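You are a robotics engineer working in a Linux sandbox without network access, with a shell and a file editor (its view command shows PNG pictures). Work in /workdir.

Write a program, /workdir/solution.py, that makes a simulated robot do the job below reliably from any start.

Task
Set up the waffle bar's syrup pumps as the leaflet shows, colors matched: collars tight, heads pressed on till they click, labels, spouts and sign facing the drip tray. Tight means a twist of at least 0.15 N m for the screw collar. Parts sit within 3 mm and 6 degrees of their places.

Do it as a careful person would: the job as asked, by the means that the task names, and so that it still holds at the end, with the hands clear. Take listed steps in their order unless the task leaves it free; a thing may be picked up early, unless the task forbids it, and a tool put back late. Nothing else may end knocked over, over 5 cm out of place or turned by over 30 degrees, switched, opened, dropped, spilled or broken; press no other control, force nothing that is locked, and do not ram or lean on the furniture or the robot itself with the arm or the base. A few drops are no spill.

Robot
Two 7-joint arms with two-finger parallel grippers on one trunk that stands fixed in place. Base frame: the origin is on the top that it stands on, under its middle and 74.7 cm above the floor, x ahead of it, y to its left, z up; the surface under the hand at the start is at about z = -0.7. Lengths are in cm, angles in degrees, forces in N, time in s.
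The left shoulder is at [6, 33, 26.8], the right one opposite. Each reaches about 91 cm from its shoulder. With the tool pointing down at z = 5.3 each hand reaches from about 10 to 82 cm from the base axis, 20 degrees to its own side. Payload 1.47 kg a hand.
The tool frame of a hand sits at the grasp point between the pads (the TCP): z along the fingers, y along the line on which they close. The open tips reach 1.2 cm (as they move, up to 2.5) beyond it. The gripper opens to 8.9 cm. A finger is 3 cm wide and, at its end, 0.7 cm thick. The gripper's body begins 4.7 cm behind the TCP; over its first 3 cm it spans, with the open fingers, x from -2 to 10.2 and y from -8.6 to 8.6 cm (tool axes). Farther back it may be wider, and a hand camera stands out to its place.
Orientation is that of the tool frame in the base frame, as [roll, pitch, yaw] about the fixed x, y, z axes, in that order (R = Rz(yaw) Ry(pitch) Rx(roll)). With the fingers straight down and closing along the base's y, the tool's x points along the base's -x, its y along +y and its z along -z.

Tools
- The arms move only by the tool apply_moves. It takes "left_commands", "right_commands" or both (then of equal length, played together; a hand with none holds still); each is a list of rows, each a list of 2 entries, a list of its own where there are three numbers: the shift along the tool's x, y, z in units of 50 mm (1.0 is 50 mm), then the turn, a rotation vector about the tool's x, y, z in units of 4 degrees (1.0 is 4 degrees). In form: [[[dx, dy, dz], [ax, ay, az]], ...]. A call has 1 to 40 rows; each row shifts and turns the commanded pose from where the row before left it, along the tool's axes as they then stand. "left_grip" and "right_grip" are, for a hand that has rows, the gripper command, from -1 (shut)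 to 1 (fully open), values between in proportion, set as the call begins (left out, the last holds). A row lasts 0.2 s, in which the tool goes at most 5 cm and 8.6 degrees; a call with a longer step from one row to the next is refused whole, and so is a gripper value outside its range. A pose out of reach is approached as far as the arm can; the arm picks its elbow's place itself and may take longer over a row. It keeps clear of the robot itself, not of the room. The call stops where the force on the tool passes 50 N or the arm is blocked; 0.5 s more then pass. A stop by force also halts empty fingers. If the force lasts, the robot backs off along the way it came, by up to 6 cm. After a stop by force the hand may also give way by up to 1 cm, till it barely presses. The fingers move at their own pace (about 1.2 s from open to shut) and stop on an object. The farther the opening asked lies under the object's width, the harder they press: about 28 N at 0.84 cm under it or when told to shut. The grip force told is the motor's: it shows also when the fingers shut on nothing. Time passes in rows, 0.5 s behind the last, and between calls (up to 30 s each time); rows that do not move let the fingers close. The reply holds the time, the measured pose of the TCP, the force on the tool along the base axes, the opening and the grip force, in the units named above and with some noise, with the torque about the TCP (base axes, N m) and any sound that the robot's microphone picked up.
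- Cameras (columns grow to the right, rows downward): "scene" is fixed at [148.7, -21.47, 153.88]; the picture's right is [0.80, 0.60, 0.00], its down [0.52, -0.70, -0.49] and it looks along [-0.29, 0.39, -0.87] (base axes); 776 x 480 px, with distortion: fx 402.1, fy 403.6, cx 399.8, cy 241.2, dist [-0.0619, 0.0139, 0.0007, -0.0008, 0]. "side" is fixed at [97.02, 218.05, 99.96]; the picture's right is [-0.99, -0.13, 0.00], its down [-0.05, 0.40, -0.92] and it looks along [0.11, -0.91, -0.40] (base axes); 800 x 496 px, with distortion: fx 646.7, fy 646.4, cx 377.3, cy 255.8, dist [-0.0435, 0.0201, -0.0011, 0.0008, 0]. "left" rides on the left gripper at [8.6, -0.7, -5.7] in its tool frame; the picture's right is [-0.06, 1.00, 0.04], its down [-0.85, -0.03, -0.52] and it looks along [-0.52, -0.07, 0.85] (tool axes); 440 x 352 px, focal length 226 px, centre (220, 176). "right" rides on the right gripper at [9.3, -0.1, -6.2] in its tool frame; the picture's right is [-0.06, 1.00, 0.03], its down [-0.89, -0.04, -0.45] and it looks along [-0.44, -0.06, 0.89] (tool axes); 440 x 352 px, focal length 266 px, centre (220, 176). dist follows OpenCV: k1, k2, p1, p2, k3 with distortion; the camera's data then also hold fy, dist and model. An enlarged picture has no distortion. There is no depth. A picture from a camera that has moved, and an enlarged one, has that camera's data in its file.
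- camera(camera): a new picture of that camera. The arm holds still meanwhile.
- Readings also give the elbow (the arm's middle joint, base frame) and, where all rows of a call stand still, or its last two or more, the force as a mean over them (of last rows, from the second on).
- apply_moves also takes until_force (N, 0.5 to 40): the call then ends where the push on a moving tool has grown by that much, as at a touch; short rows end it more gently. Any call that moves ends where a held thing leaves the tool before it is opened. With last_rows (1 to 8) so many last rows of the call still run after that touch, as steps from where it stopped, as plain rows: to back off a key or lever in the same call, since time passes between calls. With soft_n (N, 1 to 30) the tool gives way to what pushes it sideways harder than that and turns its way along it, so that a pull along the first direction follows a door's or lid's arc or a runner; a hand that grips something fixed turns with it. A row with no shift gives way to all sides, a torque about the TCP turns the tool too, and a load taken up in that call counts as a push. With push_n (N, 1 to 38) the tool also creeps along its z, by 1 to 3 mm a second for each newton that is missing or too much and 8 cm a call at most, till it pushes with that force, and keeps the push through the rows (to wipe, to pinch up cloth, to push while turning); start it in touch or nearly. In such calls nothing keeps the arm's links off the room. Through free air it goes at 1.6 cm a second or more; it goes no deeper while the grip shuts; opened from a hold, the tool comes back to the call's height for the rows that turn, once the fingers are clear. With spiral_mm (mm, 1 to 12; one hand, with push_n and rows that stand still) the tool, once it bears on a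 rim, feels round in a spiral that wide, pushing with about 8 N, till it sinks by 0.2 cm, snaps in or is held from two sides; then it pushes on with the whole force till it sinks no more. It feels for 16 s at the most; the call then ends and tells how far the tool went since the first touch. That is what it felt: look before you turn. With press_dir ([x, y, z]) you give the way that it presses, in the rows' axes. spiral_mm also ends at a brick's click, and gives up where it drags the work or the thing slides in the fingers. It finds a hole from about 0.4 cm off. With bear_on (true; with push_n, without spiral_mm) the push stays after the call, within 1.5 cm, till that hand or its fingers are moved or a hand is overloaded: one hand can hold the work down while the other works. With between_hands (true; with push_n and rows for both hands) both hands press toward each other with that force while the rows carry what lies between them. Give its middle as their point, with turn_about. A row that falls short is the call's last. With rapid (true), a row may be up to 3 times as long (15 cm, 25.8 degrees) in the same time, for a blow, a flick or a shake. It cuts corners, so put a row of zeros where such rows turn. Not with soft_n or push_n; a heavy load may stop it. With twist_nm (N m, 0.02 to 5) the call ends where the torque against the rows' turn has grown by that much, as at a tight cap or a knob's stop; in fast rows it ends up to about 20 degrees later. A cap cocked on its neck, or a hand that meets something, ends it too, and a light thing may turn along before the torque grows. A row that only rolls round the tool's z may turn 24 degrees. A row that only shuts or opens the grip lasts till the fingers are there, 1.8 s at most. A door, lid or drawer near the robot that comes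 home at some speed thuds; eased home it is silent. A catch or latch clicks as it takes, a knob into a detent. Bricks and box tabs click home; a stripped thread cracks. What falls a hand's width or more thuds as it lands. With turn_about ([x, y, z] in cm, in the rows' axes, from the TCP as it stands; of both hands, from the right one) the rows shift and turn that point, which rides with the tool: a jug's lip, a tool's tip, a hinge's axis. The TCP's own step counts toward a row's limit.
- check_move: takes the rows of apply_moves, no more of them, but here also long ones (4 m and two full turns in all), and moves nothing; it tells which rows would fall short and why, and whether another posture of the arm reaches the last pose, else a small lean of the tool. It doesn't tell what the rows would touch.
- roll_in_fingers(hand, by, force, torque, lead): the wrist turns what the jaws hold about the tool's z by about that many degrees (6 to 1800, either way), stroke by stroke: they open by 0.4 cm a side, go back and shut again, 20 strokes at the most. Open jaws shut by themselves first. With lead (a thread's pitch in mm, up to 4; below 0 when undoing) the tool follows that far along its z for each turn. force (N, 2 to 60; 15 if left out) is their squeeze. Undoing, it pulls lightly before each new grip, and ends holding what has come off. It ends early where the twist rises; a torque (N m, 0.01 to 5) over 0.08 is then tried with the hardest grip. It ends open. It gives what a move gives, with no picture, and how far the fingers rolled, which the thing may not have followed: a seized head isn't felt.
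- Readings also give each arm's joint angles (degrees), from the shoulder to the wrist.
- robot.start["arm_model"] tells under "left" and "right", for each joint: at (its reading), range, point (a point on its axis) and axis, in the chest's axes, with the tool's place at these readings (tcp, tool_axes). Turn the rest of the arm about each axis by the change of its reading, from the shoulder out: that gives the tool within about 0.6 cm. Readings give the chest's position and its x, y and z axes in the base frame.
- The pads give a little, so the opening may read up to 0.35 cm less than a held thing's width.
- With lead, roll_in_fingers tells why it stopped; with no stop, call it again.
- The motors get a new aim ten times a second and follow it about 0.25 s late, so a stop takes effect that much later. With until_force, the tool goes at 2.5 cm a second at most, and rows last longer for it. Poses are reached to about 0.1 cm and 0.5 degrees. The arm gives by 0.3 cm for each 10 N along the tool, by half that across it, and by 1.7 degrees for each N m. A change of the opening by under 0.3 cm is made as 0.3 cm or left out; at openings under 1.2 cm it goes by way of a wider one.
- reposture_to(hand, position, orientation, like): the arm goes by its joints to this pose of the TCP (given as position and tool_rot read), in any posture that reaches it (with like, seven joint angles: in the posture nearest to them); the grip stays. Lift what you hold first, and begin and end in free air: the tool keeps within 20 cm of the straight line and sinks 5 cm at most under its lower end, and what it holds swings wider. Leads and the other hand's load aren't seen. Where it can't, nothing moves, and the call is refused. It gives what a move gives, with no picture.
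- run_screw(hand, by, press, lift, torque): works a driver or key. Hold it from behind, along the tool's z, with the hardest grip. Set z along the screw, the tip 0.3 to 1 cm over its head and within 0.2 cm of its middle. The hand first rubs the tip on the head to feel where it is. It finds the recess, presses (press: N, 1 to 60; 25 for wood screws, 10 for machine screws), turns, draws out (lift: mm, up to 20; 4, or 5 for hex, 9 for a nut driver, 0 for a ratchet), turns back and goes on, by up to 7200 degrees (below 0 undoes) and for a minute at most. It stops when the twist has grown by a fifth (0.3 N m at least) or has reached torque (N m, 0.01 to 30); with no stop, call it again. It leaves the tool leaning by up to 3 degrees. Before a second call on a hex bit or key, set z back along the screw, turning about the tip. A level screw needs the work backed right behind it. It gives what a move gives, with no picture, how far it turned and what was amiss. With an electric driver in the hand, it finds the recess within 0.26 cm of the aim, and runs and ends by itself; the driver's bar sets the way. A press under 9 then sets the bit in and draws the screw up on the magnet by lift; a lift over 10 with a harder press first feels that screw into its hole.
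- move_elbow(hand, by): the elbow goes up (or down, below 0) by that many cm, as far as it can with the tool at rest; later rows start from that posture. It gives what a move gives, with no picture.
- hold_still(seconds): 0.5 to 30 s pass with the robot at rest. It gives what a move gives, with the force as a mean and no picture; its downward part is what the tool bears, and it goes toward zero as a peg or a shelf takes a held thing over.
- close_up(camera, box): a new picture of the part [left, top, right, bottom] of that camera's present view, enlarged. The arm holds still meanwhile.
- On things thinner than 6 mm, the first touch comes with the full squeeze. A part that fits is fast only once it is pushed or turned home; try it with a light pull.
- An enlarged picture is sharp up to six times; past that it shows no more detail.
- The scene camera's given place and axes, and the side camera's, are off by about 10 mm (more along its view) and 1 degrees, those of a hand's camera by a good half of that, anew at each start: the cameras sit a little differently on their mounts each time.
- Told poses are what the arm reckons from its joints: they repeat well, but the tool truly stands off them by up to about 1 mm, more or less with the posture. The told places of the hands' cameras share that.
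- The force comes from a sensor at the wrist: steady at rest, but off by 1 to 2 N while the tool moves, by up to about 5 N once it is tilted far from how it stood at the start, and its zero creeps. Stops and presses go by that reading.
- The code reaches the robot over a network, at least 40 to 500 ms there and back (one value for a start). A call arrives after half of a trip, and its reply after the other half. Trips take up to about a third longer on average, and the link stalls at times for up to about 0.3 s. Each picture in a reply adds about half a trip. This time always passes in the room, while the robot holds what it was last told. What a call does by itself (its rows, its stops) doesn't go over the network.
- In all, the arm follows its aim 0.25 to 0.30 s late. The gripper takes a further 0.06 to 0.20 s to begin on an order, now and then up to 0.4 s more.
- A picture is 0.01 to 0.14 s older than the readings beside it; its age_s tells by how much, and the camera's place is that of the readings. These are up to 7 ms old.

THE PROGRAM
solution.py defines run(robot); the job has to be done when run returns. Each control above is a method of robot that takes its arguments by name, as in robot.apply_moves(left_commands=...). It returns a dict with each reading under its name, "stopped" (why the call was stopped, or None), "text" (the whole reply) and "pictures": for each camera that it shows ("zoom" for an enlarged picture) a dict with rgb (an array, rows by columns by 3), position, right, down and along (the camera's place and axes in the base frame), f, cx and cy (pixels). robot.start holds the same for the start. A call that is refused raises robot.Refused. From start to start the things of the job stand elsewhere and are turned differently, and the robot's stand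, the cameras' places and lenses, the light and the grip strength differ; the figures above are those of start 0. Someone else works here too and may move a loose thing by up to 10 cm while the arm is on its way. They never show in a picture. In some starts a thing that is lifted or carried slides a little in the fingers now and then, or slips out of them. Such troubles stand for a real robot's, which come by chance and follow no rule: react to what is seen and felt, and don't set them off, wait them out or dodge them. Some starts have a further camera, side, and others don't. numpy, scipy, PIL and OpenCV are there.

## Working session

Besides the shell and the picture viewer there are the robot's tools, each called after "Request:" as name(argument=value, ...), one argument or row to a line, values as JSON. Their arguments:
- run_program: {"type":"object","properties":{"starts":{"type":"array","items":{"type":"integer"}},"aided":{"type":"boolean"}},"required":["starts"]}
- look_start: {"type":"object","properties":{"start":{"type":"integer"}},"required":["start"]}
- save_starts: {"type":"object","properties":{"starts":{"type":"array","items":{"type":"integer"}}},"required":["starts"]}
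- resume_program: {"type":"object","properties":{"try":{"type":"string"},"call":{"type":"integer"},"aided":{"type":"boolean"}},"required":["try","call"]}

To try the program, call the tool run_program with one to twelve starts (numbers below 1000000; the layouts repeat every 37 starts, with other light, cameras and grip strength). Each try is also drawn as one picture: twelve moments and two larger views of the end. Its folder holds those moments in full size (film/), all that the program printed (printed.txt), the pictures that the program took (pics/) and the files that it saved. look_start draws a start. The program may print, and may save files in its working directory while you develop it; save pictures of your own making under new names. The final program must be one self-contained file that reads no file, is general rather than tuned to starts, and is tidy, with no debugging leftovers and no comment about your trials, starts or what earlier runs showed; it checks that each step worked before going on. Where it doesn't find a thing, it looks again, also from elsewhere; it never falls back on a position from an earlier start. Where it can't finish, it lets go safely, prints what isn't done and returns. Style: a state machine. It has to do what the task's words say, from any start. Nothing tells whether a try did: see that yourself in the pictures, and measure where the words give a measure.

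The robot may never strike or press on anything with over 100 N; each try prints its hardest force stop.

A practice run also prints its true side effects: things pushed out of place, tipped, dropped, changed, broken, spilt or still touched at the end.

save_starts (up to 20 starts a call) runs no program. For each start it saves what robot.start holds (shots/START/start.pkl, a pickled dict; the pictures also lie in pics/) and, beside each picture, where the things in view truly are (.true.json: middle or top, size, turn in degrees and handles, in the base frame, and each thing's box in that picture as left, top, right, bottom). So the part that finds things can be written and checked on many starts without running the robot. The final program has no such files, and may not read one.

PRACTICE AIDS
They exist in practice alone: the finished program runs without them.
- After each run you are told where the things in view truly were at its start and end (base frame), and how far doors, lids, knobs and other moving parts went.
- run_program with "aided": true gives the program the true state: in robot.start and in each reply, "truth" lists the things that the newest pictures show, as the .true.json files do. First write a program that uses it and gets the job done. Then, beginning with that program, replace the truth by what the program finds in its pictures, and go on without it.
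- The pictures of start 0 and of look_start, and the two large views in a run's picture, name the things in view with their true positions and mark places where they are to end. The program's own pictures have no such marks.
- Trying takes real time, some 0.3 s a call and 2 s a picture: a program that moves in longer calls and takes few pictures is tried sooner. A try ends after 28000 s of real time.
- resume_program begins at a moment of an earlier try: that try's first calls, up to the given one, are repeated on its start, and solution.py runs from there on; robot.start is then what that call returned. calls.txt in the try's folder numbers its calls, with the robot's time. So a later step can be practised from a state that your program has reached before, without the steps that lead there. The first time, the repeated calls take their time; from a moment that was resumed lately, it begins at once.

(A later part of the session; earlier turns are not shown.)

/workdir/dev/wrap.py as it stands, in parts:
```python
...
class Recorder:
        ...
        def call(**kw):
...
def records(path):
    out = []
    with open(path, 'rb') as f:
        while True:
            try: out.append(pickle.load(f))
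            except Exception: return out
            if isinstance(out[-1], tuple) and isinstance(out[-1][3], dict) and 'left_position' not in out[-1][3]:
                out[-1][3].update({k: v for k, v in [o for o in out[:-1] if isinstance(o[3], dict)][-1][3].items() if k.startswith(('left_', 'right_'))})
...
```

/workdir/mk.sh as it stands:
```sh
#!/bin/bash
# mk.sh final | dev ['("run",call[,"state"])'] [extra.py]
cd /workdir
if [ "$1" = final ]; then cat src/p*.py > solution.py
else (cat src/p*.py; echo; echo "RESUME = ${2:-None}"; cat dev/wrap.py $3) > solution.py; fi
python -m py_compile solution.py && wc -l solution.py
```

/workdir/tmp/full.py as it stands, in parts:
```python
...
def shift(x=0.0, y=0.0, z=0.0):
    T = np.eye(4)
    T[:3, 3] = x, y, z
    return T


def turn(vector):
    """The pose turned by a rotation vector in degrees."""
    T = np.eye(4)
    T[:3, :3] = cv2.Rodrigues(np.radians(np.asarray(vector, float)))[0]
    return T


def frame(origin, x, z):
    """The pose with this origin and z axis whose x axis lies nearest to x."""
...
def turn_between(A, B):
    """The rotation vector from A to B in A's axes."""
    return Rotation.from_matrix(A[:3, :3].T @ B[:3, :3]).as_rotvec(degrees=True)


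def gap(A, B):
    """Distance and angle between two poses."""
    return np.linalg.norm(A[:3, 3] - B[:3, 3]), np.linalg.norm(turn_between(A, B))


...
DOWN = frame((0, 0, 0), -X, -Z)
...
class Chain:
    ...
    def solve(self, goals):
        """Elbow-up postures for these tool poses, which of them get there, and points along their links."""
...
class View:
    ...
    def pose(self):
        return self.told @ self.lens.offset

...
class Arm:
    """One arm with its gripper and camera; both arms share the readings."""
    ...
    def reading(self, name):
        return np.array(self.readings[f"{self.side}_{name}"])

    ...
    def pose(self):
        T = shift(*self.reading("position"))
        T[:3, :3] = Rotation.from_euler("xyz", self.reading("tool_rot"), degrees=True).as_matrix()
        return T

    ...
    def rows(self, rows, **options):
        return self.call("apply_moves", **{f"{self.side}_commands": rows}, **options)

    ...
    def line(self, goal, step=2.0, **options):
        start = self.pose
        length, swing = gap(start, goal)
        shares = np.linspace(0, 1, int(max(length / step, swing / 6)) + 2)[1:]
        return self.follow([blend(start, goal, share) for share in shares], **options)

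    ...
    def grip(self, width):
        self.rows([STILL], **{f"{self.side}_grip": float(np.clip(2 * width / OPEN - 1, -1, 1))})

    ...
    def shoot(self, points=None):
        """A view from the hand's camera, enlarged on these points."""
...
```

```bash
cd /workdir && grep -v '^ *[0-9]*    \.' runs/018_start3/trace.txt | grep -v 'fit refine' | sed 's/the force on the tool changed by as much as was asked; the commanded pose now lies on the row.s line, as far along as the tool got/TOUCH/g' | cut -c1-300 | sed -n '95,400p' | grep -E 'hold |above|spiral|push_n|roll_|misfit|TROUBLE|== (insert|press|tighten)|4\} ' | cut -c1-280 | head -120
```

```text
 135    fit review_hold 1 share 0.44 [-0.1  -0.01  0.03] 1.4
 135  hold 0.24 vs grasp [-0.06  0.03  0.04] [ 0.  -1.1 -0.5] ERR[-0.1  -0.06  0.08] tilt 1.4/0 yaw -164.0
 140    fit review_hold 1 share 0.44 [ 0.02 -0.01  0.03] 0.5
 140  hold 0.07 vs grasp [-0.07  0.01  0.  ] [-0.  -0.8 -1. ] ERR[-0.08  0.08  0.03] tilt 0.5/1 yaw 88.0
 143 == insert [orange crock] right 335s
 144    !r apply 34 {'until_force': 4} [36.76, -15.13, 11.38] [179.9, 14.3, -92.9] F [-0.5, 0.1, -1.7] w 5.39 {'stopped': "stopped in row 13 (right hand): TOUCH", 'stopped in row 13 (right hand)': "TOUCH"}
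 144  above 2.41
 145    !r apply 4 {'push_n': 10, 'spiral_mm': 4, 'press_dir': [0.25, -0.0, 0.97]} [36.65, -15.15, 9.09] [179.9, 15.3, -91.6] F [-0.6, 0.0, -2.0] w 5.39 {'stopped': 'stopped in row 4 (right hand): it sank and bears again, or is held from two sides; the commanded pose is now the m
 145  above 0.13
 152  misfit [0.05 0.04 0.04]
 169    fit review_hold 1 share 0.39 [-0.04  0.04  0.03] 1.0
 169  hold 0.16 vs grasp [ 0.   -0.03 -0.08] [ 0.3 -1.2  0.4] ERR[0.03 0.06 0.01] tilt 1.0/0 yaw -57.0
 174    fit review_hold 1 share 0.42 [0.01 0.02 0.01] 0.4
 174  hold 0.05 vs grasp [ 0.01 -0.03 -0.09] [ 0.2 -0.8  0.3] ERR[-0.04 -0.04 -0.07] tilt 0.5/1 yaw 89.0
 177 == insert [blue crock] right 402s
 178    !r apply 34 {'until_force': 4} [37.08, -6.12, 10.57] [-180.0, -1.0, 88.6] F [-0.2, 0.1, -1.8] w 5.39 {'stopped': "stopped in row 14 (right hand): TOUCH", 'stopped in row 14 (right hand)': "TOUCH"}
 178  above 2.31
 179    !r apply 4 {'push_n': 10, 'spiral_mm': 4, 'press_dir': [-0.02, 0.0, 1.0]} [37.01, -6.12, 8.35] [-180.0, -0.4, 87.7] F [0.0, 0.2, -1.8] w 5.39 {'stopped': 'stopped in row 4 (right hand): it sank and bears again, or is held from two sides; the commanded pose is now the meas
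 179  above 0.09
 186  misfit [0.11 0.07 0.49]
 203    fit review_hold 1 share 0.35 [ 0.02 -0.06  0.02] 1.2
 203  hold 0.18 vs grasp [-0.09 -0.02 -0.02] [ 0.3 -0.8  0.7] ERR[-0.06 -0.07  0.02] tilt 0.9/0 yaw 88.0
 208    fit review_hold 1 share 0.42 [ 0.    0.03 -0.01] 0.5
 208  hold 0.07 vs grasp [-0.07 -0.02 -0.  ] [ 0.2 -0.6  0.3] ERR[-0.07  0.    0.02] tilt 0.6/1 yaw 89.0
 211 == insert [red crock] right 471s
 212    !r apply 35 {'until_force': 4} [37.36, 2.48, 10.61] [179.6, -0.6, 88.6] F [0.0, 0.1, -2.0] w 5.39 {'stopped': "stopped in row 14 (right hand): TOUCH", 'stopped in row 14 (right hand)': "TOUCH"}
 212  above 2.26
 213    !r apply 4 {'push_n': 10, 'spiral_mm': 4, 'press_dir': [-0.01, -0.01, 1.0]} [37.28, 2.48, 8.42] [179.8, 0.6, 87.6] F [0.1, 0.0, -1.9] w 5.39 {'stopped': 'stopped in row 4 (right hand): it sank and bears again, or is held from two sides; the commanded pose is now the measu
 213  above 0.08
 220  misfit [0.07 0.01 0.78]
 238    fit review_hold 1 share 0.47 [ 0.09  0.06 -0.01] 1.9
 238  hold 0.22 vs grasp [0.08 0.03 0.09] [ 0.3  0.2 -2.3] ERR[-0.02  0.    0.01] tilt 81.6/81 yaw -78.0
 243    fit review_hold 1 share 0.41 [-0.04 -0.02  0.08] 0.5
 243  hold 0.13 vs grasp [0.02 0.02 0.06] [ 0.3 -0.3 -2.2] ERR[-0.04  0.    0.04] tilt 0.3/0 yaw -24.0
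 247    fit review_hold 1 share 0.47 [-0.02 -0.01 -0.02] 0.1
 247  hold 0.04 vs grasp [0.03 0.02 0.09] [ 0.3 -0.4 -2.2] ERR[-0.15  0.04 -0.03] tilt 0.5/1 yaw -23.0
 250 == insert [barrel on the orange crock] left 558s
 251    !l apply 40 {'until_force': 4} [38.06, -13.44, 16.56] [176.7, 54.4, 39.5] F [-1.2, -0.5, 0.4] w 1.4 
 252    !l apply 27 {'until_force': 4} [38.06, -13.54, 14.0] [176.9, 54.4, 39.6] F [-1.7, -0.1, 0.3] w 1.4 {'stopped': "stopped in row 24 (left hand): TOUCH", 'stopped in row 24 (left hand)': "TOUCH"}
 252  above 0.11
 252  above 0.11
 259  misfit [0.09 0.04 0.  ]
 277    fit review_hold 1 share 0.55 [ 0.  0. -0.] 1.0
 277  hold 0.09 vs grasp [-0.07  0.   -0.03] [-0.4  0.8 -0.4] ERR[-0.06 -0.06 -0.03] tilt 79.2/80 yaw 45.0
 282    fit review_hold 1 share 0.43 [ 0.02  0.02 -0.01] 0.7
 282  hold 0.08 vs grasp [-0.1   0.02 -0.03] [-0.4  1.4 -0. ] ERR[-0.04  0.07  0.07] tilt 0.8/1 yaw 129.0
 285 == insert [barrel on the blue crock] left 644s
 286    !l apply 40 {'until_force': 4} [35.85, -7.11, 16.64] [-179.6, -53.4, 43.4] F [0.5, 0.3, -0.4] w 1.4 
 287    !l apply 28 {'until_force': 4} [35.83, -7.17, 14.02] [-179.7, -53.3, 43.4] F [-0.1, -0.1, 0.2] w 1.4 {'stopped': "stopped in row 24 (left hand): TOUCH", 'stopped in row 24 (left hand)': "TOUCH"}
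 287  above 0.14
 287  above 0.14
 295  misfit [0.23 0.03 0.  ]
 312    fit review_hold 1 share 0.57 [0.01 0.   0.  ] 0.6
 312  hold 0.06 vs grasp [ 0.   -0.    0.02] [-0.   0.9 -0.3] ERR[-0.06  0.06 -0.02] tilt 81.8/81 yaw 163.0
 317    fit review_hold 1 share 0.58 [-0.02 -0.02 -0.02] 0.3
 317  hold 0.06 vs grasp [-0.   -0.01  0.07] [-0.   1.2 -0.2] ERR[-0.13  0.02  0.01] tilt 0.7/0 yaw -45.0
 320 == insert [barrel on the red crock] left 737s
 321    !l apply 40 {'until_force': 4} [38.72, 3.7, 15.93] [179.5, 76.0, 42.3] F [-0.1, -0.8, 0.5] w 1.4 
 322    !l apply 27 {'until_force': 4} [38.72, 3.7, 13.39] [179.4, 76.0, 42.3] F [-0.2, -0.5, 0.8] w 1.4 {'stopped': "stopped in row 24 (left hand): TOUCH", 'stopped in row 24 (left hand)': "TOUCH"}
 322  above 0.11
 322  above 0.11
 329  misfit [0.04 0.03 0.  ]
 346    fit review_hold 1 share 0.39 [ 0.03 -0.01 -0.03] 0.3
 346  hold 0.05 vs grasp [-0.04  0.03  0.05] [-0.5 -0.3 -0.1] ERR[-0.09 -0.03  0.04] tilt 0.3/0 yaw -73.0
 351    fit review_hold 1 share 0.42 [-0.02  0.01  0.01] 0.4
 351  hold 0.03 vs grasp [-0.05  0.02  0.04] [-0.5 -0.7 -0.1] ERR[-0.07 -0.01  0.03] tilt 0.9/0 yaw -44.0
 354 == insert [collar on the barrel on the orange crock] left 821s
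 355    !l apply 40 {'until_force': 4} [36.92, -14.63, 13.34] [-179.2, -0.3, -1.8] F [-1.3, -0.1, 2.2] w 3.69 
 356    !l apply 4 {'until_force': 4} [36.91, -14.63, 13.34] [-179.3, -0.3, -1.8] F [-0.7, -0.7, 1.1] w 3.69 {'stopped': "stopped in row 3 (left hand): TOUCH", 'stopped in row 3 (left hand)': "TOUCH"}
 356  above 0.7
 356  above 0.7
 358 == tighten [collar on the barrel on the orange crock] left 842s
 365    !l roll_ 0 {'by': 540, 'force': 15, 'torque': 0.25, 'lead': 3.0} [36.64, -14.52, 12.85] [179.6, -0.3, 177.9] F [-0.6, -0.6, 0.4] w 5.52 {'fingers rolled': 540.0, 'strokes': 4}
 366    !l roll_ 0 {'by': 540, 'force': 15, 'torque': 0.25, 'lead': 3.0} [36.69, -14.54, 12.75] [179.2, -0.2, -140.3] F [-0.5, -0.6, 0.2] w 5.52 {'stopped': 'the twist at the wrist rose to the torque asked for', 'fingers rolled': 191.0, 'strokes': 3}
 372  misfit [0.16 0.09 0.  ]
 389    fit review_hold 1 share 0.50 [-0.   -0.01 -0.04] 0.6
 389  hold 0.06 vs grasp [-0.01 -0.02  0.05] [ 0.1 -0.5  0.1] ERR[-0.11 -0.    0.03] tilt 0.6/0 yaw -51.0
 394    fit review_hold 1 share 0.50 [ 0.02  0.01 -0.  ] 0.3
 394  hold 0.02 vs grasp [-0.02 -0.01  0.05] [ 0.1 -0.7  0.2] ERR[-0.11  0.01 -0.04] tilt 0.7/0 yaw 142.0
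 397 == insert [collar on the barrel on the blue crock] left 1036s
 398    !l apply 40 {'until_force': 4} [36.82, -6.07, 13.34] [179.8, -0.4, -166.6] F [1.2, 0.3, 0.2] w 3.75 
 399    !l apply 5 {'until_force': 4} [36.84, -6.08, 13.33] [179.8, -0.6, -166.6] F [0.4, -0.1, 0.8] w 3.75 {'stopped': "stopped in row 3 (left hand): TOUCH", 'stopped in row 3 (left hand)': "TOUCH"}
 399  above 0.67
 399  above 0.67
 401 == tighten [collar on the barrel on the blue crock] left 1056s
 408    !l roll_ 0 {'by': 540, 'force': 15, 'torque': 0.25, 'lead': 3.0} [37.02, -6.05, 12.87] [179.6, -0.4, -167.3] F [-0.6, -0.6, 0.5] w 5.67 {'fingers rolled': 540.0, 'strokes': 4}
 409    !l roll_ 0 {'by': 540, 'force': 15, 'torque': 0.25, 'lead': 3.0} [36.97, -6.06, 12.8] [179.5, -0.8, -131.8] F [-0.4, -0.3, 0.3] w 5.64 {'stopped': 'the twist at the wrist rose to the torque asked for', 'fingers rolled': 181.0, 'strokes': 3}
 415  misfit [0.14 0.1  0.  ]
 432    fit review_hold 1 share 0.29 [ 0.01  0.01 -0.04] 0.6
 432  hold 0.06 vs grasp [-0.03 -0.07  0.11] [-0.1 -0.7 -0.1] ERR[-0.1   0.04 -0.04] tilt 23.5/23 yaw 98.0
 437    fit review_hold 1 share 0.32 [-0.02  0.01  0.01] 0.0
 437  hold 0.03 vs grasp [-0.05 -0.06  0.09] [-0.1 -0.8 -0.1] ERR[-0.06  0.1  -0.04] tilt 0.1/1 yaw -26.0
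 440 == insert [collar on the barrel on the red crock] left 1241s
 441    !l apply 40 {'until_force': 4} [37.27, 2.35, 13.47] [-179.8, -0.7, -47.0] F [-0.7, -0.4, -1.9] w 3.72 {'stopped': "stopped in row 40 (left hand): TOUCH", 'stopped in row 40 (left hand)': "TOUCH"}
 441  above 0.77
 441  above 0.77
 443 == tighten [collar on the barrel on the red crock] left 1259s
 450    !l roll_ 0 {'by': 540, 'force': 15, 'torque': 0.25, 'lead': 3.0} [37.29, 2.37, 12.74] [179.0, 0.1, -46.8] F [-0.7, -0.6, 0.0] w 5.64 {'fingers rolled': 540.0, 'strokes': 5}
 451    !l roll_ 0 {'by': 540, 'force': 15, 'torque': 0.25, 'lead': 3.0} [37.44, 2.44, 12.68] [179.7, 1.0, -7.8] F [-0.7, -0.5, 0.2] w 5.52 {'stopped': 'the twist at the wrist rose to the torque asked for', 'fingers rolled': 178.0, 'strokes': 4}
 457  misfit [0.04 0.11 0.  ]
 474    fit review_hold 1 share 0.35 [ 0.   -0.01 -0.01] 0.8
 474  hold 0.05 vs grasp [ 0.13 -0.02  0.11] [ 0.  -0.8 -0.7] ERR[-0.1   0.01 -0.1 ] tilt 0.5/0 yaw -111.0
 479    fit review_hold 1 share 0.38 [0.02 0.01 0.05] 0.5
 479  hold 0.08 vs grasp [ 0.13 -0.01  0.07] [ 0.  -1.3 -0.7] ERR[-0.1   0.08 -0.03] tilt 0.2/1 yaw 88.0
 482 == insert [orange head] left 1458s
 483    !l apply 17 {'until_force': 4} [36.96, -14.65, 17.78] [-179.8, -1.5, 177.3] F [-0.8, -0.7, 0.4] w 2.79 {'stopped': "stopped in row 13 (left hand): TOUCH", 'stopped in row 13 (left hand)': "TOUCH"}
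 483  above 1.39
 484    !l apply 4 {'push_n': 10, 'spiral_mm': 4, 'press_dir': [-0.03, 0.0, 1.0]} [36.84, -14.69, 17.02] [179.7, -1.2, 177.4] F [-0.4, -1.0, 0.9] w 2.79 {'stopped': 'stopped in row 4 (left hand): it sank and bears again, or is held from two sides; the commanded pose is now the me
 484  above 0.63
 485    !l apply 12 {'push_n': 24, 'press_dir': [-0.03, 0.0, 1.0]} [36.92, -14.83, 16.8] [179.9, -0.8, 177.3] F [-4.7, 7.0, 24.8] w 2.79 
 487 == press [orange head] left 1499s
 490    !l apply 22 {'until_force': 4} [36.9, -14.7, 18.37] [-180.0, 0.0, 178.3] F [-1.2, -0.4, 0.8] w 0.0 {'stopped': "stopped in row 19 (left hand): TOUCH", 'stopped in row 19 (left hand)': "TOUCH"}
 491    !l apply 14 {'push_n': 38} [36.92, -14.96, 17.93] [-179.6, 0.1, 178.2] F [-0.9, -0.8, 0.0] w 0.0 {'stopped': 'stopped in row 6 (left hand): the force on the tool passed its limit at 50 N (the readings are from after the stop); the commanded pose is now the measured one', 
 497  misfit [ 0.1  -0.01  0.52]
 515    fit review_hold 1 share 0.48 [ 0.01  0.01 -0.02] 0.3
 515  hold 0.04 vs grasp [0.04 0.02 0.07] [ 0.2  0.7 -0.3] ERR[ 0.01 -0.05 -0.05] tilt 0.3/0 yaw 92.0
 520    fit review_hold 1 share 0.39 [-0.02  0.01  0.02] 0.6
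 520  hold 0.06 vs grasp [0.   0.   0.07] [ 0.2  1.2 -0.1] ERR[0.04 0.05 0.02] tilt 0.5/0 yaw 87.0
 523 == insert [blue head] left 1593s
 524    !l apply 17 {'until_force': 4} [36.85, -6.08, 17.5] [179.7, 1.1, -1.6] F [-0.2, -1.6, 1.2] w 2.79 {'stopped': "stopped in row 15 (left hand): TOUCH", 'stops so far': '1, the hardest at 50 N', 'stopped in row 15 (left hand)': "TOUCH"}
```

```bash
cd /workdir && grep -E "push_n': (24|38)" runs/018_start3/trace.txt | cut -c1-700 | sed 's/the force on the tool passed its limit//g; s/(the readings are from after the stop); the commanded pose is now the measured one//g'; OMP_NUM_THREADS=1 python - <<'E'
from dev.full import *
calls={c[0]:c for c in records('runs/018_start3/calls.pkl')}
for k in (115,116,117,133): print(calls[k][3]['right_joint angles'], calls[k][3]['right_position'], calls[k][3]['right_elbow'])
print(calls[116][3]['text'][:1500])
E
cat > dev/e8.py <<'E'

def run(robot):
    rd = dict(robot.start); a = Arm(robot, 'right', rd); b = Arm(robot, 'left', rd)
    def err(arm, T): return f"{(arm.pose[:3,3]-T[:3,3]).round(2)}{turn_between(T, arm.pose).round(1)}"
    def rp(arm, T, n=3):
        q, ok, sp = arm.chain.solve([T])
        try: r = arm.call('reposture_to', hand=arm.side, position=list(T[:3,3]), like=list(q[0]), orientation=list(Rotation.from_matrix(T[:3,:3]).as_euler('xyz', degrees=True)))
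        except robot.Refused as e: print('refused', T[:3,3], q[0].round(), e); return
        s = [err(arm, T)]
        for _ in range(n):
            arm.call('hold_still', seconds=0.6); s.append(err(arm, T))
        print(T[:3,3].round(), *s, (arm.reading('joint angles')-q[0]).round().astype(int), q[0,3].round())
    rp(b, shift(36,58,30) @ turn(-90*Z) @ DOWN)
    rp(a, shift(50,-20,20) @ turn(-90*Z) @ DOWN)
    T = shift(45,-10,22) @ turn(-170*Z) @ DOWN; rp(a, T)
    T = shift(z=-6) @ T; a.line(T, 2.0); s=[err(a,T)]
    for _ in range(3): a.call('hold_still', seconds=0.6); s.append(err(a, T))
    print(*s)
    for yaw in (-170, -90, -30):
        for x in (30, 26, 24, 22, 20): rp(a, shift(x,-33,19) @ turn(yaw*Z) @ DOWN, 0)
        rp(a, shift(34,-33,22) @ turn(yaw*Z) @ DOWN, 0)
E
./mk.sh dev None dev/e8.py
```

```text
 485    !l apply 12 {'push_n': 24, 'press_dir': [-0.03, 0.0, 1.0]} [36.92, -14.83, 16.8] [179.9, -0.8, 177.3] F [-4.7, 7.0, 24.8] w 2.79 
 491    !l apply 14 {'push_n': 38} [36.92, -14.96, 17.93] [-179.6, 0.1, 178.2] F [-0.9, -0.8, 0.0] w 0.0 {'stopped': 'stopped in row 6 (left hand):  at 50 N ', 'heard': 'snap', 'stops so far': '1, the hardest at 50 N', 'stopped in row 6 (left hand)': ' at 50 N '}
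 525    !l apply 12 {'push_n': 24, 'press_dir': [0.02, -0.01, 1.0]} [36.97, -6.22, 16.82] [179.5, 0.6, -1.6] F [-4.7, 5.2, 24.9] w 2.79 {'stops so far': '1, the hardest at 50 N'}
 531    !l apply 14 {'push_n': 38} [36.98, -6.31, 17.94] [-179.8, -0.3, -1.8] F [-0.8, -1.0, 0.2] w 0.0 {'stopped': 'stopped in row 6 (left hand):  at 68 N ', 'heard': 'snap', 'stops so far': '2, the hardest at 68 N', 'stopped in row 6 (left hand)': ' at 68 N '}
 564    !l apply 12 {'push_n': 24, 'press_dir': [0.01, -0.0, 1.0]} [37.63, 2.24, 16.75] [179.9, 0.1, -2.0] F [-5.6, 4.7, 23.2] w 2.76 {'stops so far': '2, the hardest at 68 N'}
 570    !l apply 14 {'push_n': 38} [37.61, 2.28, 17.99] [-179.9, -0.3, -2.1] F [-0.9, -0.8, 0.1] w 0.0 {'stopped': 'stopped in row 5 (left hand):  at 65 N ', 'heard': 'snap', 'stops so far': '3, the hardest at 68 N', 'stopped in row 5 (left hand)': ' at 65 N '}
[-16.3, -33.3, 12.1, 156.9, 17.9, 70.0, 29.8] [29.59, -30.42, 15.87] [-5.01, -28.6, 54.09]
[-15.2, -79.1, -9.4, 173.5, 7.1, 85.3, 88.7] [21.3, -33.15, 18.7] [-21.09, -26.52, 37.41]
[-15.3, -79.2, -9.4, 173.3, 7.2, 85.5, 88.6] [21.27, -33.15, 18.81] [-21.09, -26.52, 37.41]
[29.4, -25.9, -13.4, 168.1, -6.7, 52.7, 6.8] [24.93, -26.84, 7.1] [-0.5, -38.1, 55.4]
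t: 263.1
left_position: [35.68, 57.99, 29.8]
left_tool_rot: [179.5, 0.0, 90.3]
left_force: [-0.3, -0.3, -0.1]
left_moment: [0.03, -0.04, 0.0]
left_gripper_width: 8.87
left_gripper_force: 0.0
left_joint angles: [-4.7, -21.2, -30.3, 123.5, -10.6, 74.9, 59.8]
left_elbow: [-0.59, 35.11, 55.81]
right_position: [21.3, -33.15, 18.7]
right_tool_rot: [-179.6, 16.4, -106.2]
right_force: [-0.5, 0.5, 0.1]
right_moment: [-0.05, -0.06, -0.04]
right_gripper_width: 8.87
right_gripper_force: 0.0
right_joint angles: [-15.2, -79.1, -9.4, 173.5, 7.1, 85.3, 88.7]
right_elbow: [-21.09, -26.52, 37.41]
right hand out of reach, approached as far as the arm can: row 9 (row 9: the arm would meet the robot's body; short by 1.2 cm and 8.0 degrees)
right joints allow a turn about the tool's z of: [0.0, 0.0]
chest position: [-0.0, 0.0, 26.8]
chest axes: [[1.0, 0.0, 0.0], [0.0, 1.0, 0.0], [0.0, 0.0, 1.0]]
1524 solution.py
```

Request:
run_program(
  starts=[0],
)

```text
start 0: the program ran to its end; ended at 46 s after 34 calls; force stops 0; side effects: none; picture: runs/020_start0/film.png
truly, at the start (base frame, cm): maple syrup crock middle [33.7, -31.8, 3.8], turned -36.0 degrees; blueberry syrup crock middle [58.6, -36.5, 3.8], turned -59.0 degrees; strawberry syrup crock middle [52.7, -19.5, 4.6], turned 95.0 degrees; pump barrel middle [32.1, 38.9, 0.9], turned 45.0 degrees; pump barrel middle [34.2, 32.3, 1.1], turned 25.0 degrees; pump barrel middle [44.7, 40.8, 1.1], turned 18.0 degrees; long drip tray middle [63.6, -17.1, 1.0], turned 95.0 degrees; drip grate middle [61.2, 11.8, 0.8], turned 95.0 degrees; waffle bar sign middle [43.8, -27.2, 5.5], turned -85.0 degrees; screw collar middle [68.3, 14.1, 0.9], turned 134.0 degrees; screw collar middle [42.4, 33.3, 0.9],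 turned 91.0 degrees; screw collar middle [49.1, 47.8, 0.9], turned 50.0 degrees; orange pump head middle [56.1, 39.6, 1.3], turned -94.0 degrees; blue pump head middle [42.7, 47.4, 1.3], turned 109.0 degrees; red pump head middle [64.6, 41.5, 1.3], turned 103.0 degrees; syrup caddy middle [45.3, 8.3, 2.0], turned 95.0 degrees
truly, at the end (base frame, cm): maple syrup crock middle [33.7, -31.8, 3.8], turned -36.0 degrees; blueberry syrup crock middle [58.6, -36.5, 3.8], turned -59.0 degrees; strawberry syrup crock middle [52.7, -19.5, 4.6], turned 95.0 degrees; pump barrel middle [32.1, 38.9, 0.9], turned 45.0 degrees; pump barrel middle [34.2, 32.3, 1.1], turned 25.0 degrees; pump barrel middle [44.7, 40.8, 1.1], turned 18.0 degrees; long drip tray middle [63.6, -17.1, 1.0], turned 95.0 degrees; drip grate middle [61.2, 11.8, 0.8], turned 95.0 degrees; waffle bar sign middle [43.8, -27.2, 5.5], turned -85.0 degrees; screw collar middle [68.3, 14.1, 0.9], turned 134.0 degrees; screw collar middle [42.4, 33.3, 0.9], turned 91.0 degrees; screw collar middle [49.1, 47.8, 0.9], turned 50.0 degrees; orange pump head middle [56.1, 39.6, 1.3], turned -94.0 degrees; blue pump head middle [42.7, 47.4, 1.3], turned 109.0 degrees; red pump head middle [64.6, 41.5, 1.3], turned 103.0 degrees; syrup bar leaflet middle [20.1, 0.0, 12.5], turned 100.0 degrees
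[36. 58. 30.] [-0.04  0.03 -0.01][ 0.  -0.  -0.2] [-0.03  0.   -0.01][ 0.1 -0.  -0.1] [-0.03  0.   -0.01][ 0.1 -0.  -0.1] [-0.03  0.   -0.01][ 0.1 -0.  -0.1] [ 1  0 -1  0  0  0  0] 123.0
[ 50. -20.  20.] [ 0.02 -0.04  0.04][-0.1  0.1 -0.1] [ 0.   -0.01 -0.03][-0.2 -0.   0. ] [ 0.   -0.01 -0.03][-0.2 -0.   0. ] [ 0.   -0.01 -0.03][-0.2 -0.   0. ] [-16   0  16   0   0   0   0] 122.0
[ 45. -10.  22.] [ 0.01 -0.01  0.07][ 0.2 -0.1  0.1] [ 0.01 -0.01  0.04][ 0.2 -0.1  0. ] [ 0.01 -0.01  0.04][ 0.2 -0.1  0. ] [ 0.01 -0.01  0.04][ 0.2 -0.1  0. ] [-1  0  1  0  0  0  0] 121.0
[-0.01  0.03 -0.07][-0.3  0.1  0. ] [ 0.01  0.02 -0.04][-0.3  0.1  0. ] [ 0.01  0.03 -0.05][-0.3  0.1  0. ] [ 0.01  0.02 -0.05][-0.3  0.1  0. ]
[ 30. -33.  19.] [-0.03  0.    0.02][-0.2  0.3  0. ] [0 0 0 0 0 0 0] 161.0
[ 26. -33.  19.] [ 0.    0.05 -0.03][ 0.2  0.1 -0. ] [0 0 0 0 0 0 0] 166.0
[ 24. -33.  19.] [-0.02  0.02 -0.07][ 0.2  0.1 -0. ] [0 0 0 0 0 0 0] 169.0
[ 22. -33.  19.] [ 0.   -0.02 -0.06][ 0.2  0.1 -0. ] [0 0 0 0 0 0 0] 170.0
[ 20. -33.  19.] [-0.03 -0.02 -0.06][ 0.2  0.1 -0. ] [0 0 0 0 0 0 0] 172.0
[ 34. -33.  22.] [ 0.04  0.04 -0.01][ 0.2 -0.  -0. ] [1 0 0 0 0 0 0] 152.0
[ 30. -33.  19.] [-0.02  0.04  0.01][-0.1  0.2 -0.1] [ 1  0 -1  0 -1  0  1] 161.0
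[ 26. -33.  19.] [-0.02  0.04 -0.02][-0.2  0.1  0. ] [ 1  0 -1  0 -1  0  1] 166.0
[ 24. -33.  19.] [-0.02  0.    0.01][-0.1  0.1  0.1] [-1  0  1  0  1  0 -1] 169.0
[ 22. -33.  19.] [ 0.02 -0.04 -0.02][-0.2  0.1  0. ] [-1  0  0  0  1  0 -1] 170.0
refused [ 20. -33.  19.] [ -0. -81.  -0. 172.  -0.  89. -90.] it found no way there; nothing moved
[ 34. -33.  22.] [0.05 0.02 0.05][0.  0.1 0. ] [0 0 0 0 0 0 0] 152.0
[ 30. -33.  19.] [ 0.02  0.03 -0.04][-0.2 -0.   0.1] [ 2  0 -2  0 -2  0  2] 161.0
[ 26. -33.  19.] [ 0.02  0.   -0.03][-0.3 -0.1  0.2] [ 2  0 -2  0 -2  0  2] 166.0
[ 24. -33.  19.] [0.02 0.   0.  ][-0.2 -0.   0.2] [ 2  0 -2  0 -2  0  2] 169.0
refused [ 22. -33.  19.] [  -0.  -73.   -0.  170.   -0.   83. -150.] it found no way there; nothing moved
refused [ 20. -33.  19.] [  -0.  -81.   -0.  172.   -0.   89. -150.] it found no way there; nothing moved
[ 34. -33.  22.] [ 0.06 -0.02  0.04][-0.2  0.2  0.2] [ 2  0 -2  0 -1  0  1] 152.0
```

```bash
cd /workdir
cat > dev/e8.py <<'E'

def run(robot):
    rd = dict(robot.start); a = Arm(robot, 'right', rd); b = Arm(robot, 'left', rd)
    def rp(arm, T):
        q, ok, sp = arm.chain.solve([T])
        try: r = arm.call('reposture_to', hand=arm.side, position=list(T[:3,3]), like=list(q[0]), orientation=list(Rotation.from_matrix(T[:3,:3]).as_euler('xyz', degrees=True)))
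        except robot.Refused as e: print('refused', T[:3,3], q[0].round(), e); return
        print(T[:3,3].round(), ok, q[0].round(), np.round(gap(arm.pose, T),2), r['stopped'])
    b.line(shift(z=10) @ b.pose); a.line(shift(z=14) @ a.pose)
    a.grip(3.7); b.grip(5)
    rp(a, frame((46,0,40), Z, Y)); B = frame((46,12,40), X, -Y); rp(b, B)
    r = b.rows([[[0,0,0.05],[0,0,0]]]*33, until_force=5); print(b.pose[:3,3], {k: v for k, v in r.items() if k not in robot.start})
    cv2.imwrite('a.png', b.shoot().rgb[...,::-1]); cv2.imwrite('b.png', a.shoot().rgb[...,::-1])
    b.grip(3.8); print(b.width)
    b.line(B); a.grip(1.8); b.grip(4); B = frame((46,12,40), Z, -Y); rp(b, B)
    r = b.rows([[[0,0,0.05],[0,0,0]]]*27, until_force=5); print(b.pose[:3,3], {k: v for k, v in r.items() if k not in robot.start})
    b.line(B)
E
./mk.sh dev None dev/e8.py
```

```text
1520 solution.py
```

Request:
run_program(
  starts=[0],
  aided=true,
)

```text
start 0: the program ran to its end; ended at 37 s after 16 calls; force stops 0; side effects: none; picture: runs/021_start0/film.png
truly, at the start (base frame, cm): maple syrup crock middle [33.7, -31.8, 3.8], turned -36.0 degrees; blueberry syrup crock middle [58.6, -36.5, 3.8], turned -59.0 degrees; strawberry syrup crock middle [52.7, -19.5, 4.6], turned 95.0 degrees; pump barrel middle [32.1, 38.9, 0.9], turned 45.0 degrees; pump barrel middle [34.2, 32.3, 1.1], turned 25.0 degrees; pump barrel middle [44.7, 40.8, 1.1], turned 18.0 degrees; long drip tray middle [63.6, -17.1, 1.0], turned 95.0 degrees; drip grate middle [61.2, 11.8, 0.8], turned 95.0 degrees; waffle bar sign middle [43.8, -27.2, 5.5], turned -85.0 degrees; screw collar middle [68.3, 14.1, 0.9], turned 134.0 degrees; screw collar middle [42.4, 33.3, 0.9], turned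 91.0 degrees; screw collar middle [49.1, 47.8, 0.9], turned 50.0 degrees; orange pump head middle [56.1, 39.6, 1.3], turned -94.0 degrees; blue pump head middle [42.7, 47.4, 1.3], turned 109.0 degrees; red pump head middle [64.6, 41.5, 1.3], turned 103.0 degrees; syrup caddy middle [45.3, 8.3, 2.0], turned 95.0 degrees
truly, at the end (base frame, cm): maple syrup crock middle [33.7, -31.8, 3.8], turned -36.0 degrees; blueberry syrup crock middle [58.6, -36.5, 3.8], turned -59.0 degrees; strawberry syrup crock middle [52.7, -19.5, 4.6], turned 95.0 degrees; pump barrel middle [32.1, 38.9, 0.9], turned 45.0 degrees; pump barrel middle [34.2, 32.3, 1.1], turned 25.0 degrees; pump barrel middle [44.7, 40.8, 1.1], turned 18.0 degrees; long drip tray middle [63.6, -17.1, 1.0], turned 95.0 degrees; drip grate middle [61.2, 11.8, 0.8], turned 95.0 degrees; waffle bar sign middle [43.8, -27.2, 5.5], turned -85.0 degrees; screw collar middle [68.3, 14.1, 0.9], turned 134.0 degrees; screw collar middle [42.4, 33.3, 0.9], turned 91.0 degrees; screw collar middle [49.1, 47.8, 0.9], turned 50.0 degrees; orange pump head middle [56.1, 39.6, 1.3], turned -94.0 degrees; blue pump head middle [42.7, 47.4, 1.3], turned 109.0 degrees; red pump head middle [64.6, 41.5, 1.3], turned 103.0 degrees; syrup caddy middle [45.3, 8.3, 2.0], turned 95.0 degrees
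[46.  0. 40.] [ True] [  14.   -7.   -0.  130.   98.   78. -124.] [0.09 0.14] None
[46. 12. 40.] [ True] [ -4.  -8.  -2. 132.  86.  95. -34.] [0.01 0.  ] None
[45.97  3.71 39.99] {"left joints allow a turn about the tool's z of": [140.0, -200.0]}
3.81
[46. 12. 40.] [ True] [  -4.   -8.   -2.  132.   86.   95. -124.] [0.05 0.1 ] None
[46.04  5.22 39.97] {"left joints allow a turn about the tool's z of": [50.0, -290.0]}
```

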